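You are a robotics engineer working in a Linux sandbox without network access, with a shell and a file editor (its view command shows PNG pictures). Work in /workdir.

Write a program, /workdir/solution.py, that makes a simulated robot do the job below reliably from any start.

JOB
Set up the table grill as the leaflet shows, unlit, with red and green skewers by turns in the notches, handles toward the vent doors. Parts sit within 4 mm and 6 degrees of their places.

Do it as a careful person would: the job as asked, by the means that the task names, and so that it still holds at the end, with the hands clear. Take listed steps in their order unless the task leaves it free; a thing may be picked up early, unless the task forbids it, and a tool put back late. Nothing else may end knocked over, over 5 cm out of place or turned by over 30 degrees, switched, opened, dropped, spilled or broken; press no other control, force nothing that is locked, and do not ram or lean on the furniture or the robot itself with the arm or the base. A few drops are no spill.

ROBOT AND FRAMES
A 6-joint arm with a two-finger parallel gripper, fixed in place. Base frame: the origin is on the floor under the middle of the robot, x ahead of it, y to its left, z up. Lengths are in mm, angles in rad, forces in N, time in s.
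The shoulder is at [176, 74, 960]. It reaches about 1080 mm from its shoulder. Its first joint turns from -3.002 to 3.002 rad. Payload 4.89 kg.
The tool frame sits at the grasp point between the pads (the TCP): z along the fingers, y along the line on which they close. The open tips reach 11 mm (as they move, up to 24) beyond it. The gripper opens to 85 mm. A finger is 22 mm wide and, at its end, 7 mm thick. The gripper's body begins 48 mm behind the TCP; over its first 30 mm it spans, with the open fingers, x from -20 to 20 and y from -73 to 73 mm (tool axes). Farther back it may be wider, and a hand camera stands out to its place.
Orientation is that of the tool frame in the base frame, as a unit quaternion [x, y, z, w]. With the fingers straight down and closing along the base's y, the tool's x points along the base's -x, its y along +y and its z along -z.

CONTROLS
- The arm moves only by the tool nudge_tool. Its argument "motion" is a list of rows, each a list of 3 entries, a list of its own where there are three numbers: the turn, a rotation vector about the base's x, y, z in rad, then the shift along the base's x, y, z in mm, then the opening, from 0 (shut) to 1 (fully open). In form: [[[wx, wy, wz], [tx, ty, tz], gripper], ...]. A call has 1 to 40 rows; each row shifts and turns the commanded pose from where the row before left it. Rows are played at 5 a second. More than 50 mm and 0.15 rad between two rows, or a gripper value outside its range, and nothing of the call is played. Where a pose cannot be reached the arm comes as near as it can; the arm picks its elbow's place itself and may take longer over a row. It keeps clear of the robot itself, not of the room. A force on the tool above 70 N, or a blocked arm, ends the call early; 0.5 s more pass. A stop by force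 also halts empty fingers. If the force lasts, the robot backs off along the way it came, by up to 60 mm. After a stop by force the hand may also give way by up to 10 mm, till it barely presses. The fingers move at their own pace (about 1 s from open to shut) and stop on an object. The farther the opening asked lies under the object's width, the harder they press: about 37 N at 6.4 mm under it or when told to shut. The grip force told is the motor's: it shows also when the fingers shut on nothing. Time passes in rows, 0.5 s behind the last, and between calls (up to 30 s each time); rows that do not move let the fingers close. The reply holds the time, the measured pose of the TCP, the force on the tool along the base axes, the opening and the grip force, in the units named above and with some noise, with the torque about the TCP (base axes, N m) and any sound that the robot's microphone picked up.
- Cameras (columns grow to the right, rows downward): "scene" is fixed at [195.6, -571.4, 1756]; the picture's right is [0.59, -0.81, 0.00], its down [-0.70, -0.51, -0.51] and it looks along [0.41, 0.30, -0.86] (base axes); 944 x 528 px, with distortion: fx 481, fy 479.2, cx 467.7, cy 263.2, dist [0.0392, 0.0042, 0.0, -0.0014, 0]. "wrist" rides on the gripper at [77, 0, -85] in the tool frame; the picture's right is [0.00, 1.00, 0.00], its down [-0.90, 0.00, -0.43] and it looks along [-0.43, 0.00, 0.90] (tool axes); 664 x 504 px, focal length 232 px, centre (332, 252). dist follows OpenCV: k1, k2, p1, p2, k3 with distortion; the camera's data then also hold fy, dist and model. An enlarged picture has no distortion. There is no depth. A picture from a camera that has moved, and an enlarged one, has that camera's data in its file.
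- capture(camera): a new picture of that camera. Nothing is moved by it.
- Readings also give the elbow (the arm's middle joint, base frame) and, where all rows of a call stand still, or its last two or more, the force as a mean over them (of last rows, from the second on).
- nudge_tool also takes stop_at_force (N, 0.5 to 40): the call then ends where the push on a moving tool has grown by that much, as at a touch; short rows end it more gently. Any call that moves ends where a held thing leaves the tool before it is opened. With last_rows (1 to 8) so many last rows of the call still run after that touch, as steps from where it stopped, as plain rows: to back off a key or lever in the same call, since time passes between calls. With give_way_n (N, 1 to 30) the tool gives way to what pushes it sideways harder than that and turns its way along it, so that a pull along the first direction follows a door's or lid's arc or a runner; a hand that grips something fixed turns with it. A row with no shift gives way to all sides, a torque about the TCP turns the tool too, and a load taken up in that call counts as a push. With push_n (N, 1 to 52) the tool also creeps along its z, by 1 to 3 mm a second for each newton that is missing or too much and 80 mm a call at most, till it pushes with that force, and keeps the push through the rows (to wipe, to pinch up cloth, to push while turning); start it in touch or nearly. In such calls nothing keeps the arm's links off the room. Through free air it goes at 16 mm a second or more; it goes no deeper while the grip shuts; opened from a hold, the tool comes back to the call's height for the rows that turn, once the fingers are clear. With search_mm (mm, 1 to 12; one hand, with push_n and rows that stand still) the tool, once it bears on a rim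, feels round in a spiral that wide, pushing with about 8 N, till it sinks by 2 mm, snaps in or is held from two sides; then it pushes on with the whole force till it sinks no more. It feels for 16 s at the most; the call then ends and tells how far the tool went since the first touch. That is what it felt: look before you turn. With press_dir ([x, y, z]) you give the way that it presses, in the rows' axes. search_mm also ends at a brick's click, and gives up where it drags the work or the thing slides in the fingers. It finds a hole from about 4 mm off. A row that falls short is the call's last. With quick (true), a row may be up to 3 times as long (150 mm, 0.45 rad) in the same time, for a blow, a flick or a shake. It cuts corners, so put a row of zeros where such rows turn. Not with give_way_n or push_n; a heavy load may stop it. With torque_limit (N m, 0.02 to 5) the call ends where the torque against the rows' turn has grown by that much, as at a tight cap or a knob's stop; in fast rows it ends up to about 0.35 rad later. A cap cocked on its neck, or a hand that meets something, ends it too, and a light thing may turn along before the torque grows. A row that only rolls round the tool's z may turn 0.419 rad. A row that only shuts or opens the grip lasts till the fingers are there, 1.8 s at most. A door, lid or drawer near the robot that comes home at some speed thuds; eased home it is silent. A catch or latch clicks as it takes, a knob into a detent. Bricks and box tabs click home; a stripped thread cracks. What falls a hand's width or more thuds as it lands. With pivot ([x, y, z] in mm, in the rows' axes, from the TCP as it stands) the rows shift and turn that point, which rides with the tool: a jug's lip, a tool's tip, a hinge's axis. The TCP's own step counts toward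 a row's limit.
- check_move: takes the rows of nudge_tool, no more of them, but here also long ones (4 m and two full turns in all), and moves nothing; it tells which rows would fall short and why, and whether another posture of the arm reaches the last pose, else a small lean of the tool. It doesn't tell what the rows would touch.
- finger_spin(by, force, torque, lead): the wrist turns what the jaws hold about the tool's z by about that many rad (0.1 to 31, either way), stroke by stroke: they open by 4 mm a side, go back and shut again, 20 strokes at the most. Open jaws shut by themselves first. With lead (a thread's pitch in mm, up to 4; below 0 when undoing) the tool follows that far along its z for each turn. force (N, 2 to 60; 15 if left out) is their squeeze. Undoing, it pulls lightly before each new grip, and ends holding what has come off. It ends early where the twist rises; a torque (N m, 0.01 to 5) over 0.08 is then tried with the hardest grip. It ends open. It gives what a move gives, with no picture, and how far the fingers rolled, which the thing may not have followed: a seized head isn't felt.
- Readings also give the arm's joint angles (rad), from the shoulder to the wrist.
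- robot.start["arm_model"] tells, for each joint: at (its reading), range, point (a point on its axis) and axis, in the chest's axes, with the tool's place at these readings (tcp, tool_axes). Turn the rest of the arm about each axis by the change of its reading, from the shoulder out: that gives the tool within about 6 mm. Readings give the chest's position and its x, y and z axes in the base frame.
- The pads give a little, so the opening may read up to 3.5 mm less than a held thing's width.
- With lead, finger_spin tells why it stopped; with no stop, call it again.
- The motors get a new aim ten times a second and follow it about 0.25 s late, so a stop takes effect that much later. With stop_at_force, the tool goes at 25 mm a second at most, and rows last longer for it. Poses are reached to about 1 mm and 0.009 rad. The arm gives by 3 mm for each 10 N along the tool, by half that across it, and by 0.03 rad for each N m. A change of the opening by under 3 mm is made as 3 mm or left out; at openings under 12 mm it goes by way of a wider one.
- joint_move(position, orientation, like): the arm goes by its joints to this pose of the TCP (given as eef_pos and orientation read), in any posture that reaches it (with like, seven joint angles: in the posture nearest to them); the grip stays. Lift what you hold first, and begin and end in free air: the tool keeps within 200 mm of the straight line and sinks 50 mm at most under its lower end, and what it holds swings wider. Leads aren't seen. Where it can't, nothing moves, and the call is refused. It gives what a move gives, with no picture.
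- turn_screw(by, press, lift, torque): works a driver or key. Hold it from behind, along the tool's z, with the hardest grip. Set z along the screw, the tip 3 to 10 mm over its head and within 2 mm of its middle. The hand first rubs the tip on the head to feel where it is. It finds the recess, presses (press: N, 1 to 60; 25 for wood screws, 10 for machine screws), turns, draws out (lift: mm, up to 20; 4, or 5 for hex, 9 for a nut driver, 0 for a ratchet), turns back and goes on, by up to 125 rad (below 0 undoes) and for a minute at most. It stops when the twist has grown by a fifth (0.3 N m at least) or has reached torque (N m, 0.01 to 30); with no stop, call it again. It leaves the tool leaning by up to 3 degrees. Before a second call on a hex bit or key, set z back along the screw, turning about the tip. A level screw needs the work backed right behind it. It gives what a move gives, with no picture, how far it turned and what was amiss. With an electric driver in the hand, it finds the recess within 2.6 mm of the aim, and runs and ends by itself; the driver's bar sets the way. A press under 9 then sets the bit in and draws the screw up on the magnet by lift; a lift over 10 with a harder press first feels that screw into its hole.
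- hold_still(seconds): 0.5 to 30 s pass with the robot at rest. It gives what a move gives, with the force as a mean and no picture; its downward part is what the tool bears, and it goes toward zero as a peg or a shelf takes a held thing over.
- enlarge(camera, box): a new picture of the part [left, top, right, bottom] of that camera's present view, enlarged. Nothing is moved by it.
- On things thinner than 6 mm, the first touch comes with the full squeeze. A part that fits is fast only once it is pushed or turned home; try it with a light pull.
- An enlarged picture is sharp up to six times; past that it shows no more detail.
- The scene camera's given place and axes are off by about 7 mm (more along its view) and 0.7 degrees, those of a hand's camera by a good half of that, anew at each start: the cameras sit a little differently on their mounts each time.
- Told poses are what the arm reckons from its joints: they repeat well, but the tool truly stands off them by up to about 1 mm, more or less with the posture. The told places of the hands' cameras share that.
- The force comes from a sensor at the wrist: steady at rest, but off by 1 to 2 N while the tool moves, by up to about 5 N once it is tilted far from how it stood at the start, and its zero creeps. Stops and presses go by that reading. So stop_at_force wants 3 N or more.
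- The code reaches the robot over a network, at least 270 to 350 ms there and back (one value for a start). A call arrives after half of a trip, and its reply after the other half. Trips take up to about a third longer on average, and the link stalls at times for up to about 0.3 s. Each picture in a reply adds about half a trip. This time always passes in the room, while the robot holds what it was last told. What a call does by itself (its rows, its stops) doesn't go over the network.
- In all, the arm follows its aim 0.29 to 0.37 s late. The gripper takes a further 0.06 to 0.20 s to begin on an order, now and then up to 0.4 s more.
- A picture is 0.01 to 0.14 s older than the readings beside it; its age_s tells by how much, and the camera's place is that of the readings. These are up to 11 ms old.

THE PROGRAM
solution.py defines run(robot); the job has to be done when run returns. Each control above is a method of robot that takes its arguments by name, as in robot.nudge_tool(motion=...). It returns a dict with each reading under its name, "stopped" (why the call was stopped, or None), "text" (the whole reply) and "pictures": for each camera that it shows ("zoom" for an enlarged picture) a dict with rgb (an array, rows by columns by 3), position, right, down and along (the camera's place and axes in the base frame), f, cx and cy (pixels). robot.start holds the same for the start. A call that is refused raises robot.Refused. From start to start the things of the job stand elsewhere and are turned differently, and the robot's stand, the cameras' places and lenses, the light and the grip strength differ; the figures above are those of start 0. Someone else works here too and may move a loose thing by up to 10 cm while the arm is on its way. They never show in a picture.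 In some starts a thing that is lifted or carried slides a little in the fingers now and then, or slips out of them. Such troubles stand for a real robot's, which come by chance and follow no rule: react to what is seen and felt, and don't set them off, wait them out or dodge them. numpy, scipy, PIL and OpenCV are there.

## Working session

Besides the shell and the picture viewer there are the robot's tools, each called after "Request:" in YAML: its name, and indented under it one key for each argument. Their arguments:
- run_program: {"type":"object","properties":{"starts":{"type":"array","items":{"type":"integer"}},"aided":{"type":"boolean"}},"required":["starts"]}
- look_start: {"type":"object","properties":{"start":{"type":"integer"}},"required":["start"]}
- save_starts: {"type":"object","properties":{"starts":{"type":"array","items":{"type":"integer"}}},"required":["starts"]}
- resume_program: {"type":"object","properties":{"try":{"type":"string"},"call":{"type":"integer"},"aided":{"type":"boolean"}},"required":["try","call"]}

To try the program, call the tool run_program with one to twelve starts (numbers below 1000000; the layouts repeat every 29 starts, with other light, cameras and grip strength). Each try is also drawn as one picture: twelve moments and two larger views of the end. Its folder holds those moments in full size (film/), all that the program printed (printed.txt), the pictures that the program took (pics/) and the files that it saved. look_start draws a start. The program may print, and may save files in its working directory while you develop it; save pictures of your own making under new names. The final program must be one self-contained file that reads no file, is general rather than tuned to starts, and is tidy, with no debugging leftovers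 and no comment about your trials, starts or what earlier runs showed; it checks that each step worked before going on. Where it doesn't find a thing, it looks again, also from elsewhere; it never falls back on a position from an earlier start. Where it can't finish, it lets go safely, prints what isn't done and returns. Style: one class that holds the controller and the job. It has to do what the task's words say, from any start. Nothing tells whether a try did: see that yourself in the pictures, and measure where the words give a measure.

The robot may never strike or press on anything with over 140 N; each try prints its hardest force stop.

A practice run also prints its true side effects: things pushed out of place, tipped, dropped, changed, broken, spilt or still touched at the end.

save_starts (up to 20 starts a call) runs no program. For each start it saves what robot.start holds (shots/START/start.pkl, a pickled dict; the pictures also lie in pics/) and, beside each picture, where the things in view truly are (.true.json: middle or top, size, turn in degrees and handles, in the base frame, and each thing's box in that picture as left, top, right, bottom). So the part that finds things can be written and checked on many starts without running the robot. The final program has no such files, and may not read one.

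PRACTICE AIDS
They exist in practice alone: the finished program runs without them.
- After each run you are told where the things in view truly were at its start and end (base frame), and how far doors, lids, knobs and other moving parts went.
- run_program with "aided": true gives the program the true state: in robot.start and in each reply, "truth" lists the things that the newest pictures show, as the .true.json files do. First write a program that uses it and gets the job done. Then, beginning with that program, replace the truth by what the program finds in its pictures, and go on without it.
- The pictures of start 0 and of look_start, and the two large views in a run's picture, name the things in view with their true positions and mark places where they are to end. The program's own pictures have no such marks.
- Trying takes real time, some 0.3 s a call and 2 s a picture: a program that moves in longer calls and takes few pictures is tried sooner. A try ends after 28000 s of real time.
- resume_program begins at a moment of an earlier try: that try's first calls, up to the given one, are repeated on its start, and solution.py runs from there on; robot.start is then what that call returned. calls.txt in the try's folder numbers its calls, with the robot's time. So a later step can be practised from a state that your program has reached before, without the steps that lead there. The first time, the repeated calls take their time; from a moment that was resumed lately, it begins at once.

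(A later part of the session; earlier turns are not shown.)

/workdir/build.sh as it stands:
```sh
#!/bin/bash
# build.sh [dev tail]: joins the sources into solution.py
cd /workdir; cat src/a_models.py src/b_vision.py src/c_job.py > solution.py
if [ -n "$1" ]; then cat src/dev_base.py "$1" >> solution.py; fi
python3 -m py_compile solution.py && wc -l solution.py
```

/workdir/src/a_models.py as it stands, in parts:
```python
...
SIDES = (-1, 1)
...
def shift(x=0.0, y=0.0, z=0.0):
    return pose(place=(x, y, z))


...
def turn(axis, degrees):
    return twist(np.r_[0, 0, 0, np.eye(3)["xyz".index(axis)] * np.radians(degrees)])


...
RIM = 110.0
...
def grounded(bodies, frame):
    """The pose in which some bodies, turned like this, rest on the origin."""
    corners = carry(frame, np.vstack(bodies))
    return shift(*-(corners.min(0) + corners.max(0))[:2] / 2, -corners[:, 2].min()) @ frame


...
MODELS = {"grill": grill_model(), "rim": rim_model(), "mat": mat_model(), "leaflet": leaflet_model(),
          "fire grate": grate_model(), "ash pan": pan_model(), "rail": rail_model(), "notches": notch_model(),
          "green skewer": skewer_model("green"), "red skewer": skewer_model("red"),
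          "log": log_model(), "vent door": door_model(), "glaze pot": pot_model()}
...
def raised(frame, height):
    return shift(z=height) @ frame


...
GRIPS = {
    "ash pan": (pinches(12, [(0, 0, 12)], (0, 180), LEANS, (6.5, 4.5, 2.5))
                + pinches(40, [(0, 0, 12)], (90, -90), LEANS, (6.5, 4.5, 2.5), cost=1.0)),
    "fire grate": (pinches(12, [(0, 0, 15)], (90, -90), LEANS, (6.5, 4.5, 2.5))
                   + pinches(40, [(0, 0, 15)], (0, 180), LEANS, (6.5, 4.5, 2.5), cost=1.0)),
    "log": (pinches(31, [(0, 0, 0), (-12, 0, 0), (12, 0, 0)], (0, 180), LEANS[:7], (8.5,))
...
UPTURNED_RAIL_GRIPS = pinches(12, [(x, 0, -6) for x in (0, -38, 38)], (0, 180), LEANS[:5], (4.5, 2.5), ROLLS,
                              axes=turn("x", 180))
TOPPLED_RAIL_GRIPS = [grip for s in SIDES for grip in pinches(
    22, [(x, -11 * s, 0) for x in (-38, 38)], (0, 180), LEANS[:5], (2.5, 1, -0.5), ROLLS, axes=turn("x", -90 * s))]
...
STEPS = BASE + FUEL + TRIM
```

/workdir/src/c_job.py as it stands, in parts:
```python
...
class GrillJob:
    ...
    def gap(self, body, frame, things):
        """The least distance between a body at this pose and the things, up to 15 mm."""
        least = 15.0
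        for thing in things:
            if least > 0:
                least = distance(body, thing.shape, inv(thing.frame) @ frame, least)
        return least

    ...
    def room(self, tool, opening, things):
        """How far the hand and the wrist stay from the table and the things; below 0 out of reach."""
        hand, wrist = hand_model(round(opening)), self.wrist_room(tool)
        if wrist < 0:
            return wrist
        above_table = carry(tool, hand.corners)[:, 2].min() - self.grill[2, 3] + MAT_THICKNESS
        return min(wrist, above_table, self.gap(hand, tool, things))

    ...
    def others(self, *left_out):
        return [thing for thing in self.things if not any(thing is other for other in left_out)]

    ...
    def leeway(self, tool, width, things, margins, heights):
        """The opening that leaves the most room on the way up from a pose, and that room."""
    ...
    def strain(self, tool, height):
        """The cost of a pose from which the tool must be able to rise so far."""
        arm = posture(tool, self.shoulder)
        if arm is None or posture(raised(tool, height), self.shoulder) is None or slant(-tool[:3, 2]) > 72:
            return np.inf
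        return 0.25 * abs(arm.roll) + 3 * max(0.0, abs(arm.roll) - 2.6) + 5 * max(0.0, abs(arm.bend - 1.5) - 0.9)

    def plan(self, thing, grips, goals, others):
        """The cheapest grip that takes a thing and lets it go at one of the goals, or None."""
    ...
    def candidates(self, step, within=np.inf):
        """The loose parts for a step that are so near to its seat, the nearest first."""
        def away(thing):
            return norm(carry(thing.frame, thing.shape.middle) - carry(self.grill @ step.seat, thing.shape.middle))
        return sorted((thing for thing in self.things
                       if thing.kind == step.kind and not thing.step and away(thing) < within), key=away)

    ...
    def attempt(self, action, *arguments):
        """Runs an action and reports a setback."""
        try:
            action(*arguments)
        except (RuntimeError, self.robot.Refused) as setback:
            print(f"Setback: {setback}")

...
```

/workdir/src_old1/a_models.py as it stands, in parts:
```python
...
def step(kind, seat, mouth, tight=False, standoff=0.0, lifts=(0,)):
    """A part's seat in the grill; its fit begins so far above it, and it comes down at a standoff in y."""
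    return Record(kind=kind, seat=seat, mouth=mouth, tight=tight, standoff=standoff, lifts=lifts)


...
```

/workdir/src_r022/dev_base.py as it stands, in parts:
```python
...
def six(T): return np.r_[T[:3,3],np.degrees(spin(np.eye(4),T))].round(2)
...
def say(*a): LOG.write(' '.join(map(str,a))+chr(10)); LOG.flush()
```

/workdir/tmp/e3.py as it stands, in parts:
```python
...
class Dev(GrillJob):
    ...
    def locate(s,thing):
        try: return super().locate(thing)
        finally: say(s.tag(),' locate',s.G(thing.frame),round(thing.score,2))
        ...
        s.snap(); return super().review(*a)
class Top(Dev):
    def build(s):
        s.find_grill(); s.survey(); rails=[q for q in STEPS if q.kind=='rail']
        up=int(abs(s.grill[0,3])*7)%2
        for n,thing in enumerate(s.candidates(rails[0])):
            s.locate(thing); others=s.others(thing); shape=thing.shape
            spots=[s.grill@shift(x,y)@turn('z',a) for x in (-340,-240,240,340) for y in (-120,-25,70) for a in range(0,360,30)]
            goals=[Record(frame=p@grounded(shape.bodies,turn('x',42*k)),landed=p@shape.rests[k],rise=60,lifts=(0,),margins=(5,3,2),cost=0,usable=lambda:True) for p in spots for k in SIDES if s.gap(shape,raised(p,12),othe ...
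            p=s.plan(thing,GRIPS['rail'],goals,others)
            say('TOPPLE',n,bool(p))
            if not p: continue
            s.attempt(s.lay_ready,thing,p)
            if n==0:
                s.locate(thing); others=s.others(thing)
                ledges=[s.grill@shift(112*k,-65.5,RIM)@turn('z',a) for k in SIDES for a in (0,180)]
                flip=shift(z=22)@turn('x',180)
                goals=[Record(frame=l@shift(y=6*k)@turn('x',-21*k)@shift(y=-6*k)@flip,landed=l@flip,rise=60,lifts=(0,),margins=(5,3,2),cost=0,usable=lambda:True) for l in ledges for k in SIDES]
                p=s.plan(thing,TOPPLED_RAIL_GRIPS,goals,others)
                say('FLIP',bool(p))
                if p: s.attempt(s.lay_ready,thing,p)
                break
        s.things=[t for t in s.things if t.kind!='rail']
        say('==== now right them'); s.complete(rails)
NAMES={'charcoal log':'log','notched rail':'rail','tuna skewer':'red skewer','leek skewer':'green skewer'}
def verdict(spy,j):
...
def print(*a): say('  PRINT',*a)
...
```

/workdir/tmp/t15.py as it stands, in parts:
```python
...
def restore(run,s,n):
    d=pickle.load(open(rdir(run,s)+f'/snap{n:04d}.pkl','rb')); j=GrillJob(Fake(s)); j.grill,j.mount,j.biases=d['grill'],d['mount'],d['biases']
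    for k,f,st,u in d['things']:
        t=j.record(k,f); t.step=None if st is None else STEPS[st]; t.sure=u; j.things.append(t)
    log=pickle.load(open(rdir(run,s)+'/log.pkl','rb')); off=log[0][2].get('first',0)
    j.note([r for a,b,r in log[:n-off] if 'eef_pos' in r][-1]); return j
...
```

```bash
cd /workdir && for s in 87 91 94; do echo == $s; cut -c1-170 runs/023_start$s/dev.txt | grep -v "grill 0\.\| lower \|regard" | head -60; done
```

```text
== 87
[22 t49]  stock ash p:0.87 rail:0.84 rail:0.82 green:0.79 vent :0.79 log:0.78 green:0.78 log:0.78 vent :0.76 fire :0.76 red s:0.76 log:0.75 green:0.75 red s:0.74 red s:0.
[26 t74]  locate [   0.12 -127.97   -0.      0.      0.     -0.02] 0.78
TOPPLE 0 False
[30 t85]  locate [   0.2  -166.15   -0.      0.      0.     -0.04] 0.73
TOPPLE 1 False
==== now right them
[30 t85] INSTALL rail [ 0.  46.5]
[40 t106]  stock ash p:0.86 rail:0.82 rail:0.81 green:0.80 vent :0.79 green:0.78 log:0.77 log:0.77 vent :0.77 fire :0.76 red s:0.74 green:0.74 log:0.74 red s:0.73 red s:0
[40 t106]  plan c4.9 w12 lean 14/0 roll -1.4/-1.4 in 4.4 out 3.8@22 lift 0 at [   0.05 -127.98   -0.  ]
[42 t126]  approach 0.83 [-0.25 -0.14 -0.26  0.1  -0.02 -0.2 ]
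[48 t139]  picked width 12.5 cmd 0.0 N 29.7
[61 t161]  seated rail 1 True 0.82 [ 0.   -0.32 -0.03 -0.   -0.01 -0.09]
[61 t161] INSTALL rail [  0.  -46.5]
[61 t161]  plan c2.8 w12 lean 0/0 roll -1.4/-1.4 in 10.0 out 3.8@22 lift 0 at [   0.04 -168.16   -0.  ]
[63 t165]  approach 0.86 [-0.44  0.06 -0.26  0.34 -0.09 -0.22]
[69 t177]  picked width 12.0 cmd 0.0 N 18.4
[85 t203]  seated rail 1 True 0.83 [-0.24 -0.78 -0.01  0.01 -0.01 -0.14]
  PRINT Not in place: ash pan, fire grate, log, log, log, log, vent door, vent door, glaze pot, red skewer, green skewer, red skewer, green skewer, red skewer, green skew
grill error [ 0.7 -1.3  0.8]
VERDICT ash ? | fir ? | log ? | log ? | log ? | log ? | ven ? | ven ? | rai 0.7 | rai 0.7 | gla ? | red ? | gre ? | red ? | gre ? | red ? | gre ?
== 91
[22 t50]  stock ash p:0.85 fire :0.81 rail:0.79 rail:0.79 log:0.78 log:0.76 log:0.74 green:0.71 green:0.71 red s:0.68 red s:0.67 green:0.67 vent :0.66 log:0.66 red s:0.62
[26 t75]  locate [ -23.51 -124.85   -0.      0.      0.      0.97] 0.77
TOPPLE 0 True
[26 t75]  plan c5.0 w12 lean 14/42 roll 2.0/0.4 in 7.0 out 3.0@18 lift 0 at [ -23.51 -124.85   -0.  ]
[28 t86]  approach 0.82 [-0.04 -1.08  0.18  0.24 -0.06  0.04]
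[34 t99]  picked width 12.0 cmd 0.0 N 36.3
[55 t154]  locate [-236.51  -22.22   11.34   82.59  -45.66  -44.61] 0.67
FLIP True
[55 t154]  plan c2.1 w22 lean 1/69 roll 0.0/-1.2 in 9.4 out 4.0@32 lift 0 at [-236.51  -22.22   11.34]
[57 t159]  approach 0.73 [ 0.14 -0.23  0.32 -0.72  0.07 -0.01]
[63 t172]  picked width 22.0 cmd 0.0 N 35.3
==== now right them
[72 t194] INSTALL rail [ 0.  46.5]
[82 t215]  stock ash p:0.83 log:0.79 rail:0.76 log:0.75 log:0.74 green:0.72 green:0.70 fire :0.68 red s:0.68 log:0.68 red s:0.67 vent :0.67 green:0.67 red s:0.63 vent :0.
[88 t242]  search_grill []
[94 t258]  search_grill [(array([-112.34,  -65.01,  131.41,  175.54,    0.53,    0.46]), np.float64(0.63))]
[98 t271]  locate [-112.14  -65.1   130.84 -177.1    -0.43   -0.48] 0.62
[98 t271]  plan c2.8 w12 lean 0/0 roll -1.2/-1.3 in 10.0 out 3.8@22 lift 0 at [  -0.03 -168.37   -0.  ]
[100 t276]  approach 0.87 [ 0.57  0.07 -0.09 -0.14  0.13 -0.37]
[106 t289]  picked width 12.0 cmd 0.0 N 35.6
[122 t315]  seated rail 1 True 0.82 [-0.66  0.37  0.03 -0.    0.01  0.15]
[122 t315] INSTALL rail [  0.  -46.5]
[122 t315]    SETBACK found no way to take the rail
  PRINT Setback: found no way to take the rail
[122 t315] INSTALL rail [  0.  -46.5]
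[126 t326]  locate [-112.29  -65.05  130.14 -177.49   -0.39   -0.73] 0.63
[126 t326]    SETBACK found no way to take the rail
  PRINT Setback: found no way to take the rail
[126 t326] INSTALL rail [  0.  -46.5]
[130 t338]  locate [-112.21  -65.73  132.34 -178.62   -0.6     0.08] 0.45
[130 t338]    SETBACK found no way to take the rail
  PRINT Setback: found no way to take the rail
[130 t338] INSTALL rail [  0.  -46.5]
[134 t348]  locate [-112.17  -65.13  132.81  171.24    0.42   -0.82] 0.47
[134 t348]    SETBACK found no way to take the rail
  PRINT Setback: found no way to take the rail
[134 t348] INSTALL rail [  0.  -46.5]
[138 t361]  locate [-112.17  -65.27  131.05 -176.73   -0.45   -0.29] 0.62
[138 t361]    SETBACK found no way to take the rail
  PRINT Setback: found no way to take the rail
[138 t361] INSTALL rail [  0.  -46.5]
[142 t372]  locate [-112.32  -65.38  130.95 -177.31   -0.47   -0.35] 0.63
[142 t372]    SETBACK found no way to take the rail
  PRINT Setback: found no way to take the rail
[142 t372] INSTALL rail [  0.  -46.5]
[146 t385]  locate [-111.98  -65.75  132.75 -178.65   -0.53    0.1 ] 0.44
[146 t385]    SETBACK found no way to take the rail
  PRINT Setback: found no way to take the rail
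[146 t385] INSTALL rail [  0.  -46.5]
[150 t395]  locate [-112.3   -65.07  133.09  171.34    0.42   -0.69] 0.47
[150 t395]    SETBACK found no way to take the rail
  PRINT Setback: found no way to take the rail
  PRINT Not in place: ash pan, fire grate, log, log, log, log, vent door, vent door, rail, glaze pot, red skewer, green skewer, red skewer, green skewer, red skewer, gree
grill error [ 1.2 -0.3  0.7]
VERDICT ash ? | fir ? | log ? | log ? | log ? | log ? | ven ? | ven ? | rai 1.2 | rai ? | gla ? | red ? | gre ? | red ? | gre ? | red ? | gre ?
== 94
[22 t48]  stock rail:0.90 rail:0.90 ash p:0.84 vent :0.83 log:0.83 log:0.80 log:0.80 log:0.79 vent :0.78 red s:0.77 fire :0.76 green:0.74 red s:0.72 red s:0.69 green:0.69
[26 t73]  locate [  -0.04 -127.66   -0.     -0.     -0.    180.  ] 0.76
TOPPLE 0 False
[30 t84]  locate [  -0.02 -167.91   -0.     -0.     -0.    179.97] 0.73
TOPPLE 1 False
==== now right them
[30 t84] INSTALL rail [ 0.  46.5]
[40 t104]  stock rail:0.90 rail:0.90 ash p:0.85 vent :0.83 log:0.80 log:0.80 log:0.80 log:0.80 vent :0.77 fire :0.77 red s:0.77 green:0.73 green:0.73 red s:0.71 red s:0.7
[40 t104]  plan c4.9 w12 lean 14/0 roll -1.5/-1.5 in 4.4 out 3.8@22 lift 0 at [  -0.01 -127.96   -0.  ]
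[42 t124]  approach 0.84 [ 1.02  0.25 -0.3  -0.12  0.02  0.09]
[48 t137]  picked width 12.0 cmd 0.0 N 31.0
[64 t164]  seated rail 1 True 0.83 [ 0.06 -0.81 -0.02  0.    0.    0.1 ]
[64 t164] INSTALL rail [  0.  -46.5]
[64 t164]  plan c2.9 w12 lean 0/0 roll -1.5/-1.5 in 10.0 out 3.8@22 lift 0 at [  -0.06 -168.07   -0.  ]
[66 t168]  approach 0.87 [ 0.75 -0.21 -0.39 -0.4   0.01  0.12]
[72 t181]  picked width 12.0 cmd 0.0 N 30.5
[88 t207]  seated rail 1 True 0.81 [-1.03 -0.78  0.03  0.   -0.01 -0.09]
  PRINT Not in place: ash pan, fire grate, log, log, log, log, vent door, vent door, glaze pot, red skewer, green skewer, red skewer, green skewer, red skewer, green skew
grill error [0.8 0.7 1.4]
VERDICT ash ? | fir ? | log ? | log ? | log ? | log ? | ven ? | ven ? | rai 0.7 | rai 0.4 | gla ? | red ? | gre ? | red ? | gre ? | red ? | gre ?
```

```bash
cd /workdir/tmp && cat t36.py | head -40; sed -n 1,40p t15.py; ls ../runs/023_start91/
```

```text
exec(open("t26.py").read().rsplit("if __name__",1)[0])
import os
sh=MODELS['rail']
for run,s in ((22,58),(22,62),(22,64),(22,65),(22,66),(22,68),(22,72),(22,76),(21,67),(21,71),(21,59),(21,61)):
    snaps=[int(f[-8:-4]) for f in sorted(glob.glob(rdir(run,s)+'/snap*'))]; out=[]
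    for k in (8,):
        j=next(j for j in (restore(run,s,n) for n in snaps) if sum(bool(t.step) for t in j.things)==k)
        th=j.candidates(STEPS[k])[0]; F=th.frame; oth=j.others(th)
        for rest in (1,2,3):
            th.frame=F@sh.rests[rest]; oth=[o for o in oth if o.kind!="rail"]; t=time.time(); p=j.seating(th,STEPS[k],oth); assert not p
            p=j.staging(th,STEPS[k],oth)[0]; r=p and f'{p.cost:.1f}r{apart(p.grip.taken,p.grip.held)[1]:.0f}/{min(p.entry.room,p.exit.room):.1f}'
            if p and rest==2:
                th.frame=p.goal.landed; q=j.staging(th,STEPS[k],oth)[0]; r+='>'+(f'{q.cost:.1f}' if q else 'NONE')
            out.append(f'{r}({time.time()-t:.0f}s)')
    print(s,*out)
exec(open('dev.py').read())
def restore(run,s,n):
    d=pickle.load(open(rdir(run,s)+f'/snap{n:04d}.pkl','rb')); j=GrillJob(Fake(s)); j.grill,j.mount,j.biases=d['grill'],d['mount'],d['biases']
    for k,f,st,u in d['things']:
        t=j.record(k,f); t.step=None if st is None else STEPS[st]; t.sure=u; j.things.append(t)
    log=pickle.load(open(rdir(run,s)+'/log.pkl','rb')); off=log[0][2].get('first',0)
    j.note([r for a,b,r in log[:n-off] if 'eef_pos' in r][-1]); return j
if __name__=='__main__':
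    j=restore(9,10,128); th=[t for t in j.things if t.kind=='vent door' and not t.step][0]
    p=j.staging(th,STEPS[7],j.others(th)); goal=raised(th.frame@p.grip.taken,65)
    hub = j.grill @ shift(0, -60, CRUISE + 90) @ turn("z", 90) @ DOWN
    print(posture(j.tool,j.shoulder).roll,posture(goal,j.shoulder).roll,j.route(j.tool,hub) is None,j.route(hub,goal) is None)
    C=hand_model(85).corners
    for way in crossings(hub,goal):
        way=[raised(q,max(0,j.grill[2,3]+CRUISE-carry(q,C)[:,2].min())) for q in way]
        print([None if a is None else (round(a.roll,1),round(a.bend,1)) for a in [posture(q,j.shoulder) for q in way[::max(1,len(way)//8)]+way[-1:]]])
cal.pkl
calls.txt
dev.txt
film
film.png
log.pkl
pics
printed.txt
snap0072.pkl
snap0122.pkl
snap0126.pkl
snap0130.pkl
snap0134.pkl
snap0138.pkl
snap0142.pkl
snap0146.pkl
solution.py
verdict.pkl
```

```bash
cd /workdir/tmp && cat > t37.py <<'E'
exec(open("t26.py").read().rsplit("if __name__",1)[0])
j=restore(23,91,122); th=j.candidates(STEPS[9])[0]; oth=j.others(th); sh=th.shape
print(six(inv(j.grill)@th.frame))
standing=[o for o in oth if o.kind!='mat']
for x in (-340,-240,240,340):
  for y in (-120,-25,70):
    spot=j.grill@shift(x,y)
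    print(x,y,round(j.gap(MODELS['glaze pot'],spot,standing)),[round(j.gap(sh,raised(spot@turn('z',a)@sh.rests[1],12),oth)) for a in range(0,180,30)])
for g in UPTURNED_RAIL_GRIPS[:140:7]:
    tool=th.frame@g.taken
    print(round(j.strain(tool,80),1),j.leeway(tool,12,oth,(10,7,4.5,3),(0,12,30,60)).room,end=' | ')
print()
for s in SIDES:
  for a in (60,90,120,240,270,300):
    goal=j.grill@shift(-240,-25)@turn('z',a)@grounded(sh.bodies,turn('x',138*s))
    r=[(round(j.strain(goal@g.held,60),1),round(j.leeway(goal@g.held,12,oth,(5,3,2),(0,12,35)).room,1),round(j.room(goal@g.held,16,oth),1)) for g in UPTURNED_RAIL_GRIPS[:140:7]]
    print(s,a,max(r,key=lambda t:(t[0]<99,t[1],t[2])))
E
OMP_NUM_THREADS=1 python3 t37.py
```

```text
[-112.14  -65.1   130.84 -177.1    -0.43   -0.48]
-340 -120 -2 [-2, -6, -6, -4, -4, -6]
-340 -25 0 [-5, -5, -5, -5, -6, -6]
-340 70 11 [-5, -5, -6, -5, -1, -5]
-240 -120 5 [-2, -8, -6, -12, -5, -6]
-240 -25 -5 [-14, -8, -5, -1, 7, -4]
-240 70 -11 [-14, -5, -5, -1, -3, -8]
240 -120 -13 [-13, -12, -9, -2, -13, -8]
240 -25 -10 [-14, -4, -11, -2, -6, -8]
240 70 -16 [-14, -8, -8, -1, -7, -8]
340 -120 -20 [-13, -12, -13, -13, -3, -3]
340 -25 -6 [1, -5, -9, -13, -13, -4]
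340 70 -6 [-8, -7, -2, -9, -7, -7]
0.5 10 | 0.5 10 | 0.5 8.966967061783663 | 0.5 10 | 0.5 9.048002652132013 | 0.5 10 | 0.5 7.786360097275562 | 0.5 9.659496070900488 | 0.5 7.856729625090594 | 0.5 9.737496019159295 | 0.3 10 | 0.3 10 | 0.3 9.048002652132013 | 0.3 10 | 0.3 8.966967061783663 | 0.3 10 | 0.3 7.856729625090594 | 0.3 9.737496019159295 | 0.2 7.786360097275562 | 0.2 9.659496070900488 | 
-1 60 (np.float64(0.3), 0.0, np.float64(-0.3))
-1 90 (np.float64(0.1), 0.0, np.float64(-0.9))
-1 120 (np.float64(1.0), 0.0, np.float64(-2.3))
-1 240 (inf, 0.0, -1.0)
-1 270 (np.float64(0.6), 0.0, np.float64(-1.4))
-1 300 (np.float64(1.2), 0.0, np.float64(-0.8))
1 60 (inf, 0.0, -1.0)
1 90 (np.float64(0.2), 0.0, np.float64(-1.4))
1 120 (np.float64(0.1), 0.0, np.float64(-0.8))
1 240 (np.float64(0.5), 0.0, np.float64(-0.3))
1 270 (np.float64(0.8), 0.0, np.float64(-0.9))
1 300 (np.float64(1.0), 0.0, np.float64(-2.3))
```

```bash
cd /workdir && python3 - <<'E'
t=open('/workdir/tmp/e3.py').read()
a=t.index("class Top(Dev):"); b=t.index("NAMES={'charcoal")
t=t[:a]+'''class Top(Dev):
    toppled=False
    def install(s,step):
        if step.kind=='rail' and not s.toppled:
            s.toppled=True; s.topple(step); s.things=[t for t in s.things if t.kind!='rail']; say('==== now right them')
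        return super().install(step)
    def topple(s,step):
        for n,thing in enumerate(s.candidates(step)):
            s.locate(thing); others=s.others(thing); shape=thing.shape
            spots=[s.grill@shift(x,y)@turn('z',a) for x in (-340,-240,240,340) for y in (-120,-25,70) for a in range(0,360,30)]
            goals=[Record(frame=p@grounded(shape.bodies,turn('x',42*k)),landed=p@shape.rests[k],rise=60,lifts=(0,),margins=(5,3,2),cost=0,usable=lambda:True) for p in spots for k in SIDES if s.gap(shape,raised(p,12),others)>10]
            p=s.plan(thing,GRIPS['rail'],goals,others)
            say('TOPPLE',n,bool(p))
            if not p: continue
            s.attempt(s.lay_ready,thing,p)
            s.locate(thing); others=s.others(thing)
            ledges=[s.grill@shift(112*k,-65.5,RIM)@turn('z',a) for k in SIDES for a in (0,180)]
            flip=shift(z=22)@turn('x',180)
            goals=[Record(frame=l@shift(y=6*k)@turn('x',-21*k)@shift(y=-6*k)@flip,landed=l@flip,rise=60,lifts=(0,),margins=(5,3,2),cost=0,usable=lambda:True) for l in ledges for k in SIDES]
            p=s.plan(thing,TOPPLED_RAIL_GRIPS,goals,others)
            say('FLIP',bool(p))
            if p: s.attempt(s.lay_ready,thing,p)
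            break
'''+t[b:]
open('/workdir/tmp/e3.py','w').write(t)
E
./build.sh tmp/e3.py
```

```text
1740 solution.py
```

Request:
run_program:
  starts: [87,94,98,104]
  aided: true

```text
start 87: the program ran to its end; ended at 1075 s after 463 calls; force stops 0; side effects: none; picture: runs/024_start87/film.png
truly, at the start (base frame, mm): table grill middle [721.0, -339.0, 803.0], turned -135.0 degrees; ash pan middle [1051.0, -77.0, 759.0], turned 168.0 degrees; fire grate middle [891.0, -170.0, 759.0], turned -45.0 degrees; glaze pot middle [751.0, -55.0, 774.0], turned -132.0 degrees; charcoal log middle [467.0, -368.0, 761.0], turned 177.0 degrees; charcoal log middle [422.0, -413.0, 761.0], turned 177.0 degrees; charcoal log middle [376.0, -458.0, 761.0], turned 177.0 degrees; charcoal log middle [331.0, -503.0, 761.0], turned 177.0 degrees; vent door middle [877.0, 108.0, 747.0], turned -161.0 degrees; vent door middle [857.0, 11.0, 753.0], turned -135.0 degrees; notched rail middle [585.0, -203.0, 759.0], turned -135.0 degrees; notched rail middle [613.0, -231.0, 759.0], turned -135.0 degrees; tuna skewer middle [647.0, -501.0, 758.0], turned -131.0 degrees; leek skewer middle [504.0, -573.0, 758.0], turned -135.0 degrees; tuna skewer middle [572.0, -505.0, 758.0], turned -135.0 degrees; leek skewer middle [470.0, -607.0, 758.0], turned -135.0 degrees
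truly, at the end (base frame, mm): table grill middle [721.0, -339.0, 803.0], turned -135.0 degrees; ash pan middle [704.0, -322.0, 787.0], turned 45.0 degrees; fire grate middle [704.0, -322.0, 809.0], turned -135.0 degrees; glaze pot middle [751.0, -55.0, 774.0], turned -132.0 degrees; charcoal log middle [760.0, -294.0, 816.0], turned -76.0 degrees; charcoal log middle [677.0, -377.0, 816.0], turned -76.0 degrees; charcoal log middle [731.0, -266.0, 816.0], turned -15.0 degrees; charcoal log middle [648.0, -349.0, 816.0], turned -76.0 degrees; vent door middle [682.0, -215.0, 800.0], turned -135.0 degrees; vent door middle [597.0, -300.0, 800.0], turned -135.0 degrees; notched rail middle [737.0, -355.0, 859.0], turned 45.0 degrees; notched rail middle [745.0, -210.0, 861.0], turned -120.0 degrees; tuna skewer middle [647.0, -501.0, 758.0], turned -131.0 degrees; leek skewer middle [504.0, -573.0, 758.0], turned -135.0 degrees; tuna skewer middle [572.0, -505.0, 758.0], turned -135.0 degrees; leek skewer middle [470.0, -607.0, 758.0], turned -135.0 degrees

start 94: the program ran to its end; ended at 1119 s after 475 calls; force stops 0; side effects: none; picture: runs/024_start94/film.png
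truly, at the start (base frame, mm): table grill middle [483.0, 654.0, 803.0], turned -45.0 degrees; ash pan middle [195.0, 986.0, 759.0], turned 72.0 degrees; fire grate middle [372.0, 841.0, 759.0], turned -137.0 degrees; glaze pot middle [165.0, 653.0, 770.0], turned 64.0 degrees; charcoal log middle [511.0, 399.0, 761.0], turned -111.0 degrees; charcoal log middle [556.0, 354.0, 761.0], turned -111.0 degrees; charcoal log middle [602.0, 309.0, 761.0], turned -111.0 degrees; charcoal log middle [647.0, 263.0, 761.0], turned -111.0 degrees; vent door middle [123.0, 742.0, 760.0], turned -140.0 degrees; vent door middle [253.0, 690.0, 753.0], turned -103.0 degrees; notched rail middle [347.0, 518.0, 759.0], turned -45.0 degrees; notched rail middle [375.0, 546.0, 759.0], turned -45.0 degrees; tuna skewer middle [615.0, 538.0, 758.0], turned -45.0 degrees; leek skewer middle [717.0, 436.0, 758.0], turned -45.0 degrees; tuna skewer middle [640.0, 494.0, 758.0], turned -37.0 degrees; leek skewer middle [796.0, 444.0, 758.0], turned 126.0 degrees
truly, at the end (base frame, mm): table grill middle [483.0, 654.0, 803.0], turned -45.0 degrees; ash pan middle [467.0, 636.0, 787.0], turned -45.0 degrees; fire grate middle [466.0, 636.0, 809.0], turned -45.0 degrees; glaze pot middle [164.0, 653.0, 770.0], turned 63.0 degrees; charcoal log middle [441.0, 691.0, 816.0], turned 140.0 degrees; charcoal log middle [522.0, 609.0, 816.0], turned 140.0 degrees; charcoal log middle [411.0, 663.0, 816.0], turned 140.0 degrees; charcoal log middle [493.0, 581.0, 816.0], turned 140.0 degrees; vent door middle [444.0, 530.0, 800.0], turned -45.0 degrees; vent door middle [360.0, 615.0, 800.0], turned -45.0 degrees; notched rail middle [499.0, 669.0, 859.0], turned -45.0 degrees; notched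 rail middle [508.0, 522.0, 864.0], turned 134.0 degrees; tuna skewer middle [616.0, 538.0, 758.0], turned -45.0 degrees; leek skewer middle [717.0, 436.0, 758.0], turned -45.0 degrees; tuna skewer middle [640.0, 494.0, 758.0], turned -37.0 degrees; leek skewer middle [796.0, 444.0, 758.0], turned 126.0 degrees

start 98: the program ran to its end; ended at 1181 s after 474 calls; force stops 0; side effects: none; picture: runs/024_start98/film.png
truly, at the start (base frame, mm): table grill middle [623.0, -436.0, 803.0], turned -135.0 degrees; ash pan middle [921.0, -138.0, 759.0], turned 127.0 degrees; fire grate middle [792.0, -266.0, 759.0], turned -45.0 degrees; glaze pot middle [645.0, -193.0, 774.0], turned 153.0 degrees; charcoal log middle [368.0, -465.0, 761.0], turned -165.0 degrees; charcoal log middle [323.0, -511.0, 761.0], turned -165.0 degrees; charcoal log middle [278.0, -556.0, 761.0], turned -165.0 degrees; charcoal log middle [233.0, -602.0, 761.0], turned -165.0 degrees; vent door middle [750.0, -5.0, 747.0], turned -102.0 degrees; vent door middle [749.0, -86.0, 761.0], turned -34.0 degrees; notched rail middle [485.0, -281.0, 759.0], turned 39.0 degrees; notched rail middle [514.0, -329.0, 759.0], turned -135.0 degrees; tuna skewer middle [508.0, -569.0, 758.0], turned -135.0 degrees; leek skewer middle [406.0, -671.0, 758.0], turned -135.0 degrees; tuna skewer middle [474.0, -603.0, 758.0], turned -135.0 degrees; leek skewer middle [372.0, -705.0, 758.0], turned -135.0 degrees
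truly, at the end (base frame, mm): table grill middle [623.0, -436.0, 803.0], turned -135.0 degrees; ash pan middle [605.0, -419.0, 787.0], turned 45.0 degrees; fire grate middle [605.0, -419.0, 809.0], turned -135.0 degrees; glaze pot middle [645.0, -193.0, 774.0], turned 153.0 degrees; charcoal log middle [661.0, -391.0, 816.0], turned 92.0 degrees; charcoal log middle [579.0, -474.0, 816.0], turned 92.0 degrees; charcoal log middle [632.0, -363.0, 816.0], turned 92.0 degrees; charcoal log middle [549.0, -446.0, 816.0], turned 92.0 degrees; vent door middle [583.0, -313.0, 800.0], turned -135.0 degrees; vent door middle [498.0, -398.0, 801.0], turned -135.0 degrees; notched rail middle [638.0, -452.0, 859.0], turned -135.0 degrees; notched rail middle [479.0, -452.0, 869.0], turned 45.0 degrees; tuna skewer middle [508.0, -569.0, 758.0], turned -135.0 degrees; leek skewer middle [407.0, -672.0, 758.0], turned -134.0 degrees; tuna skewer middle [474.0, -603.0, 758.0], turned -135.0 degrees; leek skewer middle [372.0, -705.0, 758.0], turned -135.0 degrees

start 104: the program ran to its end; ended at 1190 s after 494 calls; force stops 0; side effects: none; picture: runs/024_start104/film.png
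truly, at the start (base frame, mm): table grill middle [675.0, -398.0, 803.0], turned -138.0 degrees; ash pan middle [1010.0, -219.0, 759.0], turned 133.0 degrees; fire grate middle [854.0, -238.0, 759.0], turned -48.0 degrees; glaze pot middle [704.0, -162.0, 774.0], turned 117.0 degrees; charcoal log middle [420.0, -413.0, 761.0], turned 166.0 degrees; charcoal log middle [372.0, -455.0, 761.0], turned 166.0 degrees; charcoal log middle [324.0, -498.0, 761.0], turned 166.0 degrees; charcoal log middle [277.0, -541.0, 761.0], turned 166.0 degrees; vent door middle [797.0, 9.0, 750.0], turned -3.0 degrees; vent door middle [750.0, -70.0, 755.0], turned 112.0 degrees; notched rail middle [547.0, -254.0, 759.0], turned -138.0 degrees; notched rail middle [573.0, -284.0, 759.0], turned -138.0 degrees; tuna skewer middle [553.0, -524.0, 758.0], turned -138.0 degrees; leek skewer middle [482.0, -659.0, 758.0], turned -129.0 degrees; tuna skewer middle [517.0, -556.0, 758.0], turned -138.0 degrees; leek skewer middle [410.0, -652.0, 758.0], turned -138.0 degrees
truly, at the end (base frame, mm): table grill middle [675.0, -398.0, 803.0], turned -138.0 degrees; glaze pot middle [704.0, -162.0, 774.0], turned 117.0 degrees; charcoal log middle [690.0, -324.0, 816.0], turned -163.0 degrees; vent door middle [643.0, -272.0, 800.0], turned -138.0 degrees; vent door middle [554.0, -352.0, 801.0], turned -138.0 degrees; notched rail middle [690.0, -414.0, 859.0], turned -138.0 degrees; notched rail middle [706.0, -271.0, 861.0], turned 65.0 degrees; tuna skewer middle [517.0, -556.0, 758.0], turned -138.0 degrees; leek skewer middle [410.0, -652.0, 758.0], turned -138.0 degrees; tuna skewer middle [482.0, -588.0, 758.0], turned -138.0 degrees; grey heat board middle [645.0, -365.0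, 755.0], turned -138.0 degrees
```

```bash
cd /workdir && for s in 87 94 98 104; do echo == $s; sed -n '/TOPPLE/,$p' runs/024_start$s/dev.txt | cut -c1-150 | grep -v "grill 0\.\|regard\|PRINT\|stock\|approach\|INSTALL" | head -42; done
```

```text
== 87
TOPPLE 0 True
[289 t633]  plan c4.8 w12 lean 14/42 roll -1.4/0.2 in 5.2 out 2.5@18 lift 0 at [   0.15 -127.77   -0.  ]
[297 t652]  picked width 12.0 cmd 0.0 N 18.0
[301 t663]  lower False 25 went [ -0.3   0.4 -25.2] F [0.7, 0.9, -0.2] thing [-233.94  -20.98    3.65   38.1   -21.89  -57.4 ]
[310 t682]  locate [-237.    -23.11    5.84   80.96  -46.83  -46.49] 0.59
FLIP True
[310 t682]  plan c2.7 w22 lean 0/69 roll -0.1/-1.4 in 6.0 out 4.0@32 lift 0 at [-237.    -23.11    5.84]
[318 t699]  picked width 22.0 cmd 0.0 N 28.8
[322 t711]  lower False 25 went [  0.2  -0.2 -24.8] F [3.2, -0.2, 1.7] thing [-111.39  -57.35  132.72  158.95    0.41    0.16]
==== now right them
[343 t764]  search_grill []
[349 t780]  search_grill [(array([-111.78,  -65.44,  129.6 ,  175.7 ,    0.72,   -0.33]), np.float64(0.65))]
[353 t793]  locate [-110.81  -65.34  131.71 -178.84   -0.93   -0.09] 0.58
[353 t793]  plan c2.8 w12 lean 0/0 roll -1.4/-1.4 in 10.0 out 3.8@22 lift 0 at [  -0.01 -168.06   -0.  ]
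[358 t805]  lower True 42.3 went [  0.4   0.6 -35.6] F [-1.0, -0.1, 2.0]
[358 t805]    SETBACK the fingers touched something on their way down
[367 t829]  locate [  71.99 -157.71   -0.      0.      0.     -0.04] 0.71
[367 t829]  plan c3.6 w12 lean 0/0 roll 1.5/-1.4 in 10.0 out 3.8@22 lift 0 at [  71.99 -157.71   -0.  ]
[375 t851]  picked width 12.0 cmd 0.0 N 18.1
[386 t872]  lower False 15.3 went [ -0.1   0.6 -13.3] F [-0.1, 0.9, 3.0] thing [ -0.55  46.85 100.18  -0.47   0.34 179.93]
[391 t881]  seated rail 1 True 0.82 [ 0.11  0.14 -0.01  0.01 -0.02 -0.05]
[391 t881]  plan c2.9 w12 lean 1/42 roll -1.3/0.2 in 10.0 out 3.0@18 lift 0 at [-110.81  -65.34  131.71]
[399 t898]  picked width 12.0 cmd 0.0 N 30.3
[403 t908]  lower False 25 went [ -0.4   0.1 -24.9] F [1.2, 1.3, 1.5] thing [-247.22  -29.12   20.48 -122.66   70.46  -27.01]
[412 t928]  locate [-258.99  -37.41    5.84  -80.17   46.52  -47.48] 0.53
[412 t928]  plan c2.7 w22 lean 1/69 roll -0.0/-1.4 in 5.9 out 4.0@32 lift 0 at [-258.99  -37.41    5.84]
[420 t946]  picked width 22.0 cmd 0.0 N 29.7
[424 t957]  lower False 25 went [ -0.    0.1 -25.4] F [2.5, 0.7, 1.6] thing [-111.91  -64.97  112.04  -20.9     0.09   -0.19]
[441 t1003]  locate [   8.41  -73.58  115.04 -176.02   -0.3     0.76] 0.5
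[441 t1003]    SETBACK found no way to take the rail
[445 t1015]  locate [  9.29 -71.49 106.85 175.8   -0.08   0.38] 0.58
[445 t1015]    SETBACK found no way to take the rail
[449 t1029]  locate [  8.32 -71.15 106.95 175.88   0.07  -0.03] 0.54
[449 t1029]    SETBACK found no way to take the rail
[453 t1043]  locate [  8.49 -68.64 103.42 170.36   0.17  -0.29] 0.49
[453 t1043]    SETBACK found no way to take the rail
[457 t1057]  locate [  9.3  -69.56 108.02 169.71  -0.06   0.19] 0.42
[457 t1057]    SETBACK found no way to take the rail
[461 t1069]  locate [  9.46 -71.24 106.87 175.74  -0.09   0.33] 0.58
[461 t1069]    SETBACK found no way to take the rail
grill error [ 0.7 -1.3  0.9]
VERDICT ash 0.5 | fir 0.7 | log 1.5 | log 0.6 | log 0.8 | log 0.9 | ven 0.3 | ven 0.4 | rai 0.7 | rai ? | gla ? | red ? | gre ? | red ? | gre ? | red 
== 94
TOPPLE 0 True
[281 t632]  plan c4.8 w12 lean 14/42 roll -1.5/0.1 in 4.9 out 3.0@18 lift 0 at [  -0.27 -127.21   -0.  ]
[289 t654]  picked width 12.0 cmd 0.0 N 30.9
[297 t670]  lower False 25 went [ -0.2   0.2 -25.2] F [2.0, -1.3, -1.0] thing [-233.13  -20.92    3.76  -25.17  -43.42  114.02]
[306 t690]  locate [-235.22  -23.15   10.94   92.49  -53.4   -41.63] 0.6
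FLIP True
[306 t690]  plan c3.2 w22 lean 13/69 roll -0.1/-1.4 in 4.3 out 4.0@32 lift 0 at [-235.22  -23.15   10.94]
==== now right them
[324 t728]  plan c3.0 w12 lean 0/0 roll -1.5/-1.5 in 10.0 out 3.8@22 lift 0 at [  -0.21 -168.     -0.  ]
[332 t754]  picked width 12.0 cmd 0.0 N 19.0
[340 t769]  lower True 15.3 went [  0.3   0.3 -13.3] F [0.8, 0.5, -0.2] thing [ -0.15  47.01  99.63   0.26   0.04 179.96]
[345 t777]  seated rail 1 True 0.81 [ 0.08  0.47 -0.02  0.01 -0.    0.06]
[349 t787]  locate [-234.64  -22.47    6.26   81.6   -47.39  -46.35] 0.57
[349 t787]  plan c3.3 w22 lean 1/69 roll -0.2/1.7 in 6.2 out 4.0@32 lift 0 at [-234.64  -22.47    6.26]
[357 t806]  picked width 22.1 cmd 0.0 N 30.4
[361 t819]  lower False 25 went [  0.4   0.6 -25.1] F [2.6, -1.3, -0.8] thing [-111.25  -65.09  112.24   -0.08   32.82  176.51]
[370 t840]  locate [-110.91  -61.24  115.54    1.58 -125.76 -127.95] 0.69
[370 t840]  plan c3.2 w22 lean 1/69 roll -1.4/-1.7 in 5.6 out 4.0@32 lift 0 at [-110.91  -61.24  115.54]
[378 t857]  picked width 22.1 cmd 0.0 N 30.4
[382 t866]  lower False 25 went [ -0.5   0.2 -24.7] F [2.3, -1.4, -0.4] thing [111.66 -64.78 112.14   0.17  32.51 176.84]
[391 t890]  locate [ 112.03  -61.54  115.56   -0.22 -124.19 -129.95] 0.69
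[391 t890]  plan c2.9 w22 lean 3/69 roll 1.4/1.5 in 5.6 out 4.0@32 lift 0 at [112.03 -61.54 115.56]
    [399] stopped: stopped in row 4: the held thing left the tool; the commanded pose is now the measured one [0.9, -0.4, -1.0] [0.07, 0.12, -0.03]
[399 t910]    SETBACK the rail slipped out of the fingers
[414 t950]  locate [-394.59 -139.11   22.42   -0.17  178.89   -6.05] 0.44
[414 t950]    SETBACK the rail isn't where it was
[430 t994]  search_grill []
[436 t1010]  search_grill [(array([113.18, -61.27, 116.42, -90.54,  -0.07,   0.34]), np.float64(0.82))]
[440 t1023]  locate [ 113.05  -61.77  115.66    0.2  -125.93 -128.38] 0.69
[440 t1023]  plan c2.8 w22 lean 1/69 roll 1.4/1.5 in 6.6 out 4.0@32 lift 0 at [113.05 -61.77 115.66]
[448 t1044]  picked width 22.1 cmd 0.0 N 30.5
[452 t1053]  lower False 25 went [  0.6   0.1 -24.7] F [1.6, -2.6, 0.0] thing [ 112.28  -65.61  112.18    0.26  -32.79 -176.98]
[465 t1085]  locate [   9.65  -73.64  113.16    0.16 -179.7    -9.66] 0.46
[465 t1085]    SETBACK found no way to take the rail
[469 t1100]  locate [   7.83  -74.38  115.27    0.16 -179.64   -9.91] 0.48
[469 t1100]    SETBACK found no way to take the rail
[473 t1112]  locate [ -4.2  -71.18 108.53   0.25 179.24  12.52] 0.5
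[473 t1112]    SETBACK found no way to take the rail
grill error [0.7 0.7 1.6]
VERDICT ash 1.5 | fir 0.9 | log 2.4[2.1, 1.0, -0.5] | log 1.5 | log 0.9 | log 0.9 | ven 1.0 | ven 0.4 | rai 0.7 | rai ? | gla ? | red ? | gre ? | red 
== 98
TOPPLE 0 True
[264 t614]  plan c4.3 w12 lean 14/42 roll 1.5/0.1 in 9.3 out 3.0@18 lift 0 at [   0.05 -128.     -0.  ]
[272 t638]  picked width 12.0 cmd 0.0 N 44.0
[276 t652]  lower False 25 went [  0.3   0.6 -24.9] F [1.5, 0.3, -1.7] thing [-333.59   73.94    3.88  -25.17  -43.71  113.86]
[285 t672]  locate [-336.52   72.17    5.93   81.78  -46.77  -45.96] 0.62
FLIP True
[285 t672]  plan c3.1 w22 lean 1/69 roll -0.2/-1.8 in 5.8 out 4.0@32 lift 0 at [-336.52   72.17    5.93]
[293 t690]  picked width 22.0 cmd 0.0 N 42.2
[297 t702]  lower False 25 went [  0.5  -0.6 -25.2] F [3.5, 3.3, -1.1] thing [112.6  -57.55 132.42 158.93  -0.01   0.05]
==== now right them
[318 t757]  search_grill [(array([-305.66, -196.19,   30.07, -169.86,   -0.07,    0.3 ]), np.float64(0.48))]
[318 t757]  plan c2.9 w12 lean 0/0 roll -1.5/1.5 in 10.0 out 3.8@22 lift 0 at [ -13.12 -182.53   -0.  ]
[327 t777]  picked width 12.0 cmd 0.0 N 43.9
[338 t800]  lower False 15.2 went [  0.6  -0.1 -13.2] F [-0.3, 0.6, 1.7] thing [   0.06   46.36  100.11   -0.18   -0.58 -179.63]
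[343 t808]  seated rail 1 True 0.91 [ 0.48 -0.05 -0.02  0.02  0.02  0.37]
[347 t819]  locate [-305.66 -196.19   30.07 -169.86   -0.07    0.3 ] 0.48
[347 t819]    SETBACK the rail isn't where it was
[361 t863]  locate [ 498.6  -271.27   23.21 -115.54  114.33  -15.85] 0.44
[361 t863]    SETBACK the rail isn't where it was
[375 t902]  locate [-390.23 -140.65   24.25 -175.9     1.33    7.11] 0.4
[375 t902]    SETBACK the rail isn't where it was
[397 t968]  locate [-228.45 -221.14   18.36  162.     -0.14   -0.08] 0.41
[397 t968]    SETBACK the rail isn't where it was
[420 t1036]  locate [ 494.95 -269.5     6.25  -74.21    0.2     0.32] 0.37
[420 t1036]    SETBACK the rail isn't where it was
[436 t1080]  search_grill [(array([-290.48, -196.06,   29.61, -169.75,   -0.06,    0.38]), np.float64(0.46))]
[448 t1113]  locate [-412.31 -229.06   39.54  179.91   -0.1    -0.25] 0.41
[448 t1113]  plan c2.7 w12 lean 0/42 roll -0.9/0.1 in 10.0 out 3.0@18 lift 0 at [-412.31 -229.06   39.54]
[455 t1130]    SETBACK the fingers didn't get the rail
[460 t1142]  locate [-409.85 -234.85   47.39 -168.79    0.23   -0.14] 0.48
[460 t1142]  plan c3.1 w12 lean 11/42 roll 2.2/0.1 in 10.0 out 3.0@18 lift 0 at [-409.85 -234.85   47.39]
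[467 t1164]    SETBACK the fingers didn't get the rail
[472 t1177]  locate [-409.76 -237.67   47.4  -170.15    0.18   -0.09] 0.48
[472 t1177]    SETBACK the rail isn't where it was
grill error [-1.  -0.8  1.2]
VERDICT ash 0.3 | fir 0.6 | log 1.2 | log 0.9 | log 0.7 | log 1.1 | ven 0.9 | ven 1.1 | rai 0.5 | rai ? | gla ? | red ? | gre ? | red ? | gre ? | red 
== 104
TOPPLE 0 True
[287 t647]  plan c4.7 w12 lean 14/42 roll -1.5/0.1 in 5.4 out 2.5@18 lift 0 at [  -0.16 -127.99   -0.  ]
[295 t668]  picked width 12.0 cmd 0.0 N 23.4
[299 t678]  lower False 25 went [ -0.1   0.1 -25.2] F [0.5, 1.0, -1.7] thing [-233.15   73.27    4.65   37.83  -22.18  -57.1 ]
[308 t698]  locate [-235.78   71.43   11.09   92.24  -53.94  -42.09] 0.62
FLIP True
[308 t698]  plan c3.4 w22 lean 13/69 roll -0.1/-1.7 in 5.1 out 4.0@32 lift 0 at [-235.78   71.43   11.09]
==== now right them
[326 t737]  plan c2.9 w12 lean 0/0 roll -1.5/-1.5 in 10.0 out 3.8@22 lift 0 at [  -0.06 -168.74   -0.  ]
[334 t763]  picked width 12.0 cmd 0.0 N 23.2
[344 t780]  lower False 14.8 went [  0.3  -0.4 -13.1] F [0.5, 1.0, 3.0] thing [ 0.32 46.46 99.89  0.24 -0.14  0.05]
[349 t789]  seated rail 1 True 0.8 [ 0.02 -0.2  -0.01  0.01  0.    0.03]
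[353 t799]  locate [-234.82   72.38    5.97   81.42  -46.75  -46.09] 0.62
[353 t799]  plan c3.9 w22 lean 1/69 roll -0.2/1.8 in 6.1 out 4.0@32 lift 0 at [-234.82   72.38    5.97]
[361 t818]  picked width 22.0 cmd 0.0 N 38.2
[365 t831]  lower False 25 went [ -0.3  -0.6 -24.8] F [4.3, 4.2, -3.6] thing [-112.    -65.64  112.34   -0.27   32.92  176.79]
[374 t852]  locate [-112.   -65.5  110.     0.    -0.   180. ] 0.62
[374 t852]    SETBACK the rail isn't where it was
[390 t895]  search_grill [(array([-305.8 , -195.28,   30.58, -170.39,    0.05,   -0.12]), np.float64(0.48))]
[398 t918]  locate [-248.01 -200.5    40.91 -165.5    -2.18   18.91] 0.4
[398 t918]    SETBACK the rail isn't where it was
[414 t964]  search_grill [(array([-291.76, -195.5 ,   30.5 , -170.28,    0.11,   -0.39]), np.float64(0.5))]
[418 t974]  locate [-291.76 -195.5    30.5  -170.28    0.11   -0.39] 0.5
[418 t974]    SETBACK the rail isn't where it was
[434 t1019]  search_grill [(array([-304.73, -195.39,   30.8 , -170.25,   -0.04,    0.26]), np.float64(0.51))]
[442 t1041]  locate [-262.4  -247.95   26.87  169.76    4.63    0.23] 0.42
[442 t1041]    SETBACK the rail isn't where it was
[456 t1084]  locate [ 533.89 -246.44   24.6  -121.71  117.06  -23.9 ] 0.46
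[456 t1084]    SETBACK the rail isn't where it was
[474 t1137]  locate [ 518.17 -329.84   34.51  113.27  119.29   19.97] 0.43
[474 t1137]    SETBACK the rail isn't where it was
[492 t1186]  locate [-306.11 -182.26   18.28 -171.72   -0.03    0.03] 0.4
[492 t1186]    SETBACK the rail isn't where it was
grill error [1.  0.3 0.8]
VERDICT ash 1.0 | fir 0.7 | log 2.0 | log 0.6 | log 2.2[-2.2, 0.0, -0.5] | log 0.5 | ven 0.7 | ven 1.0 | rai 0.5 | rai ? | gla ? | red ? | gre ? | red
```

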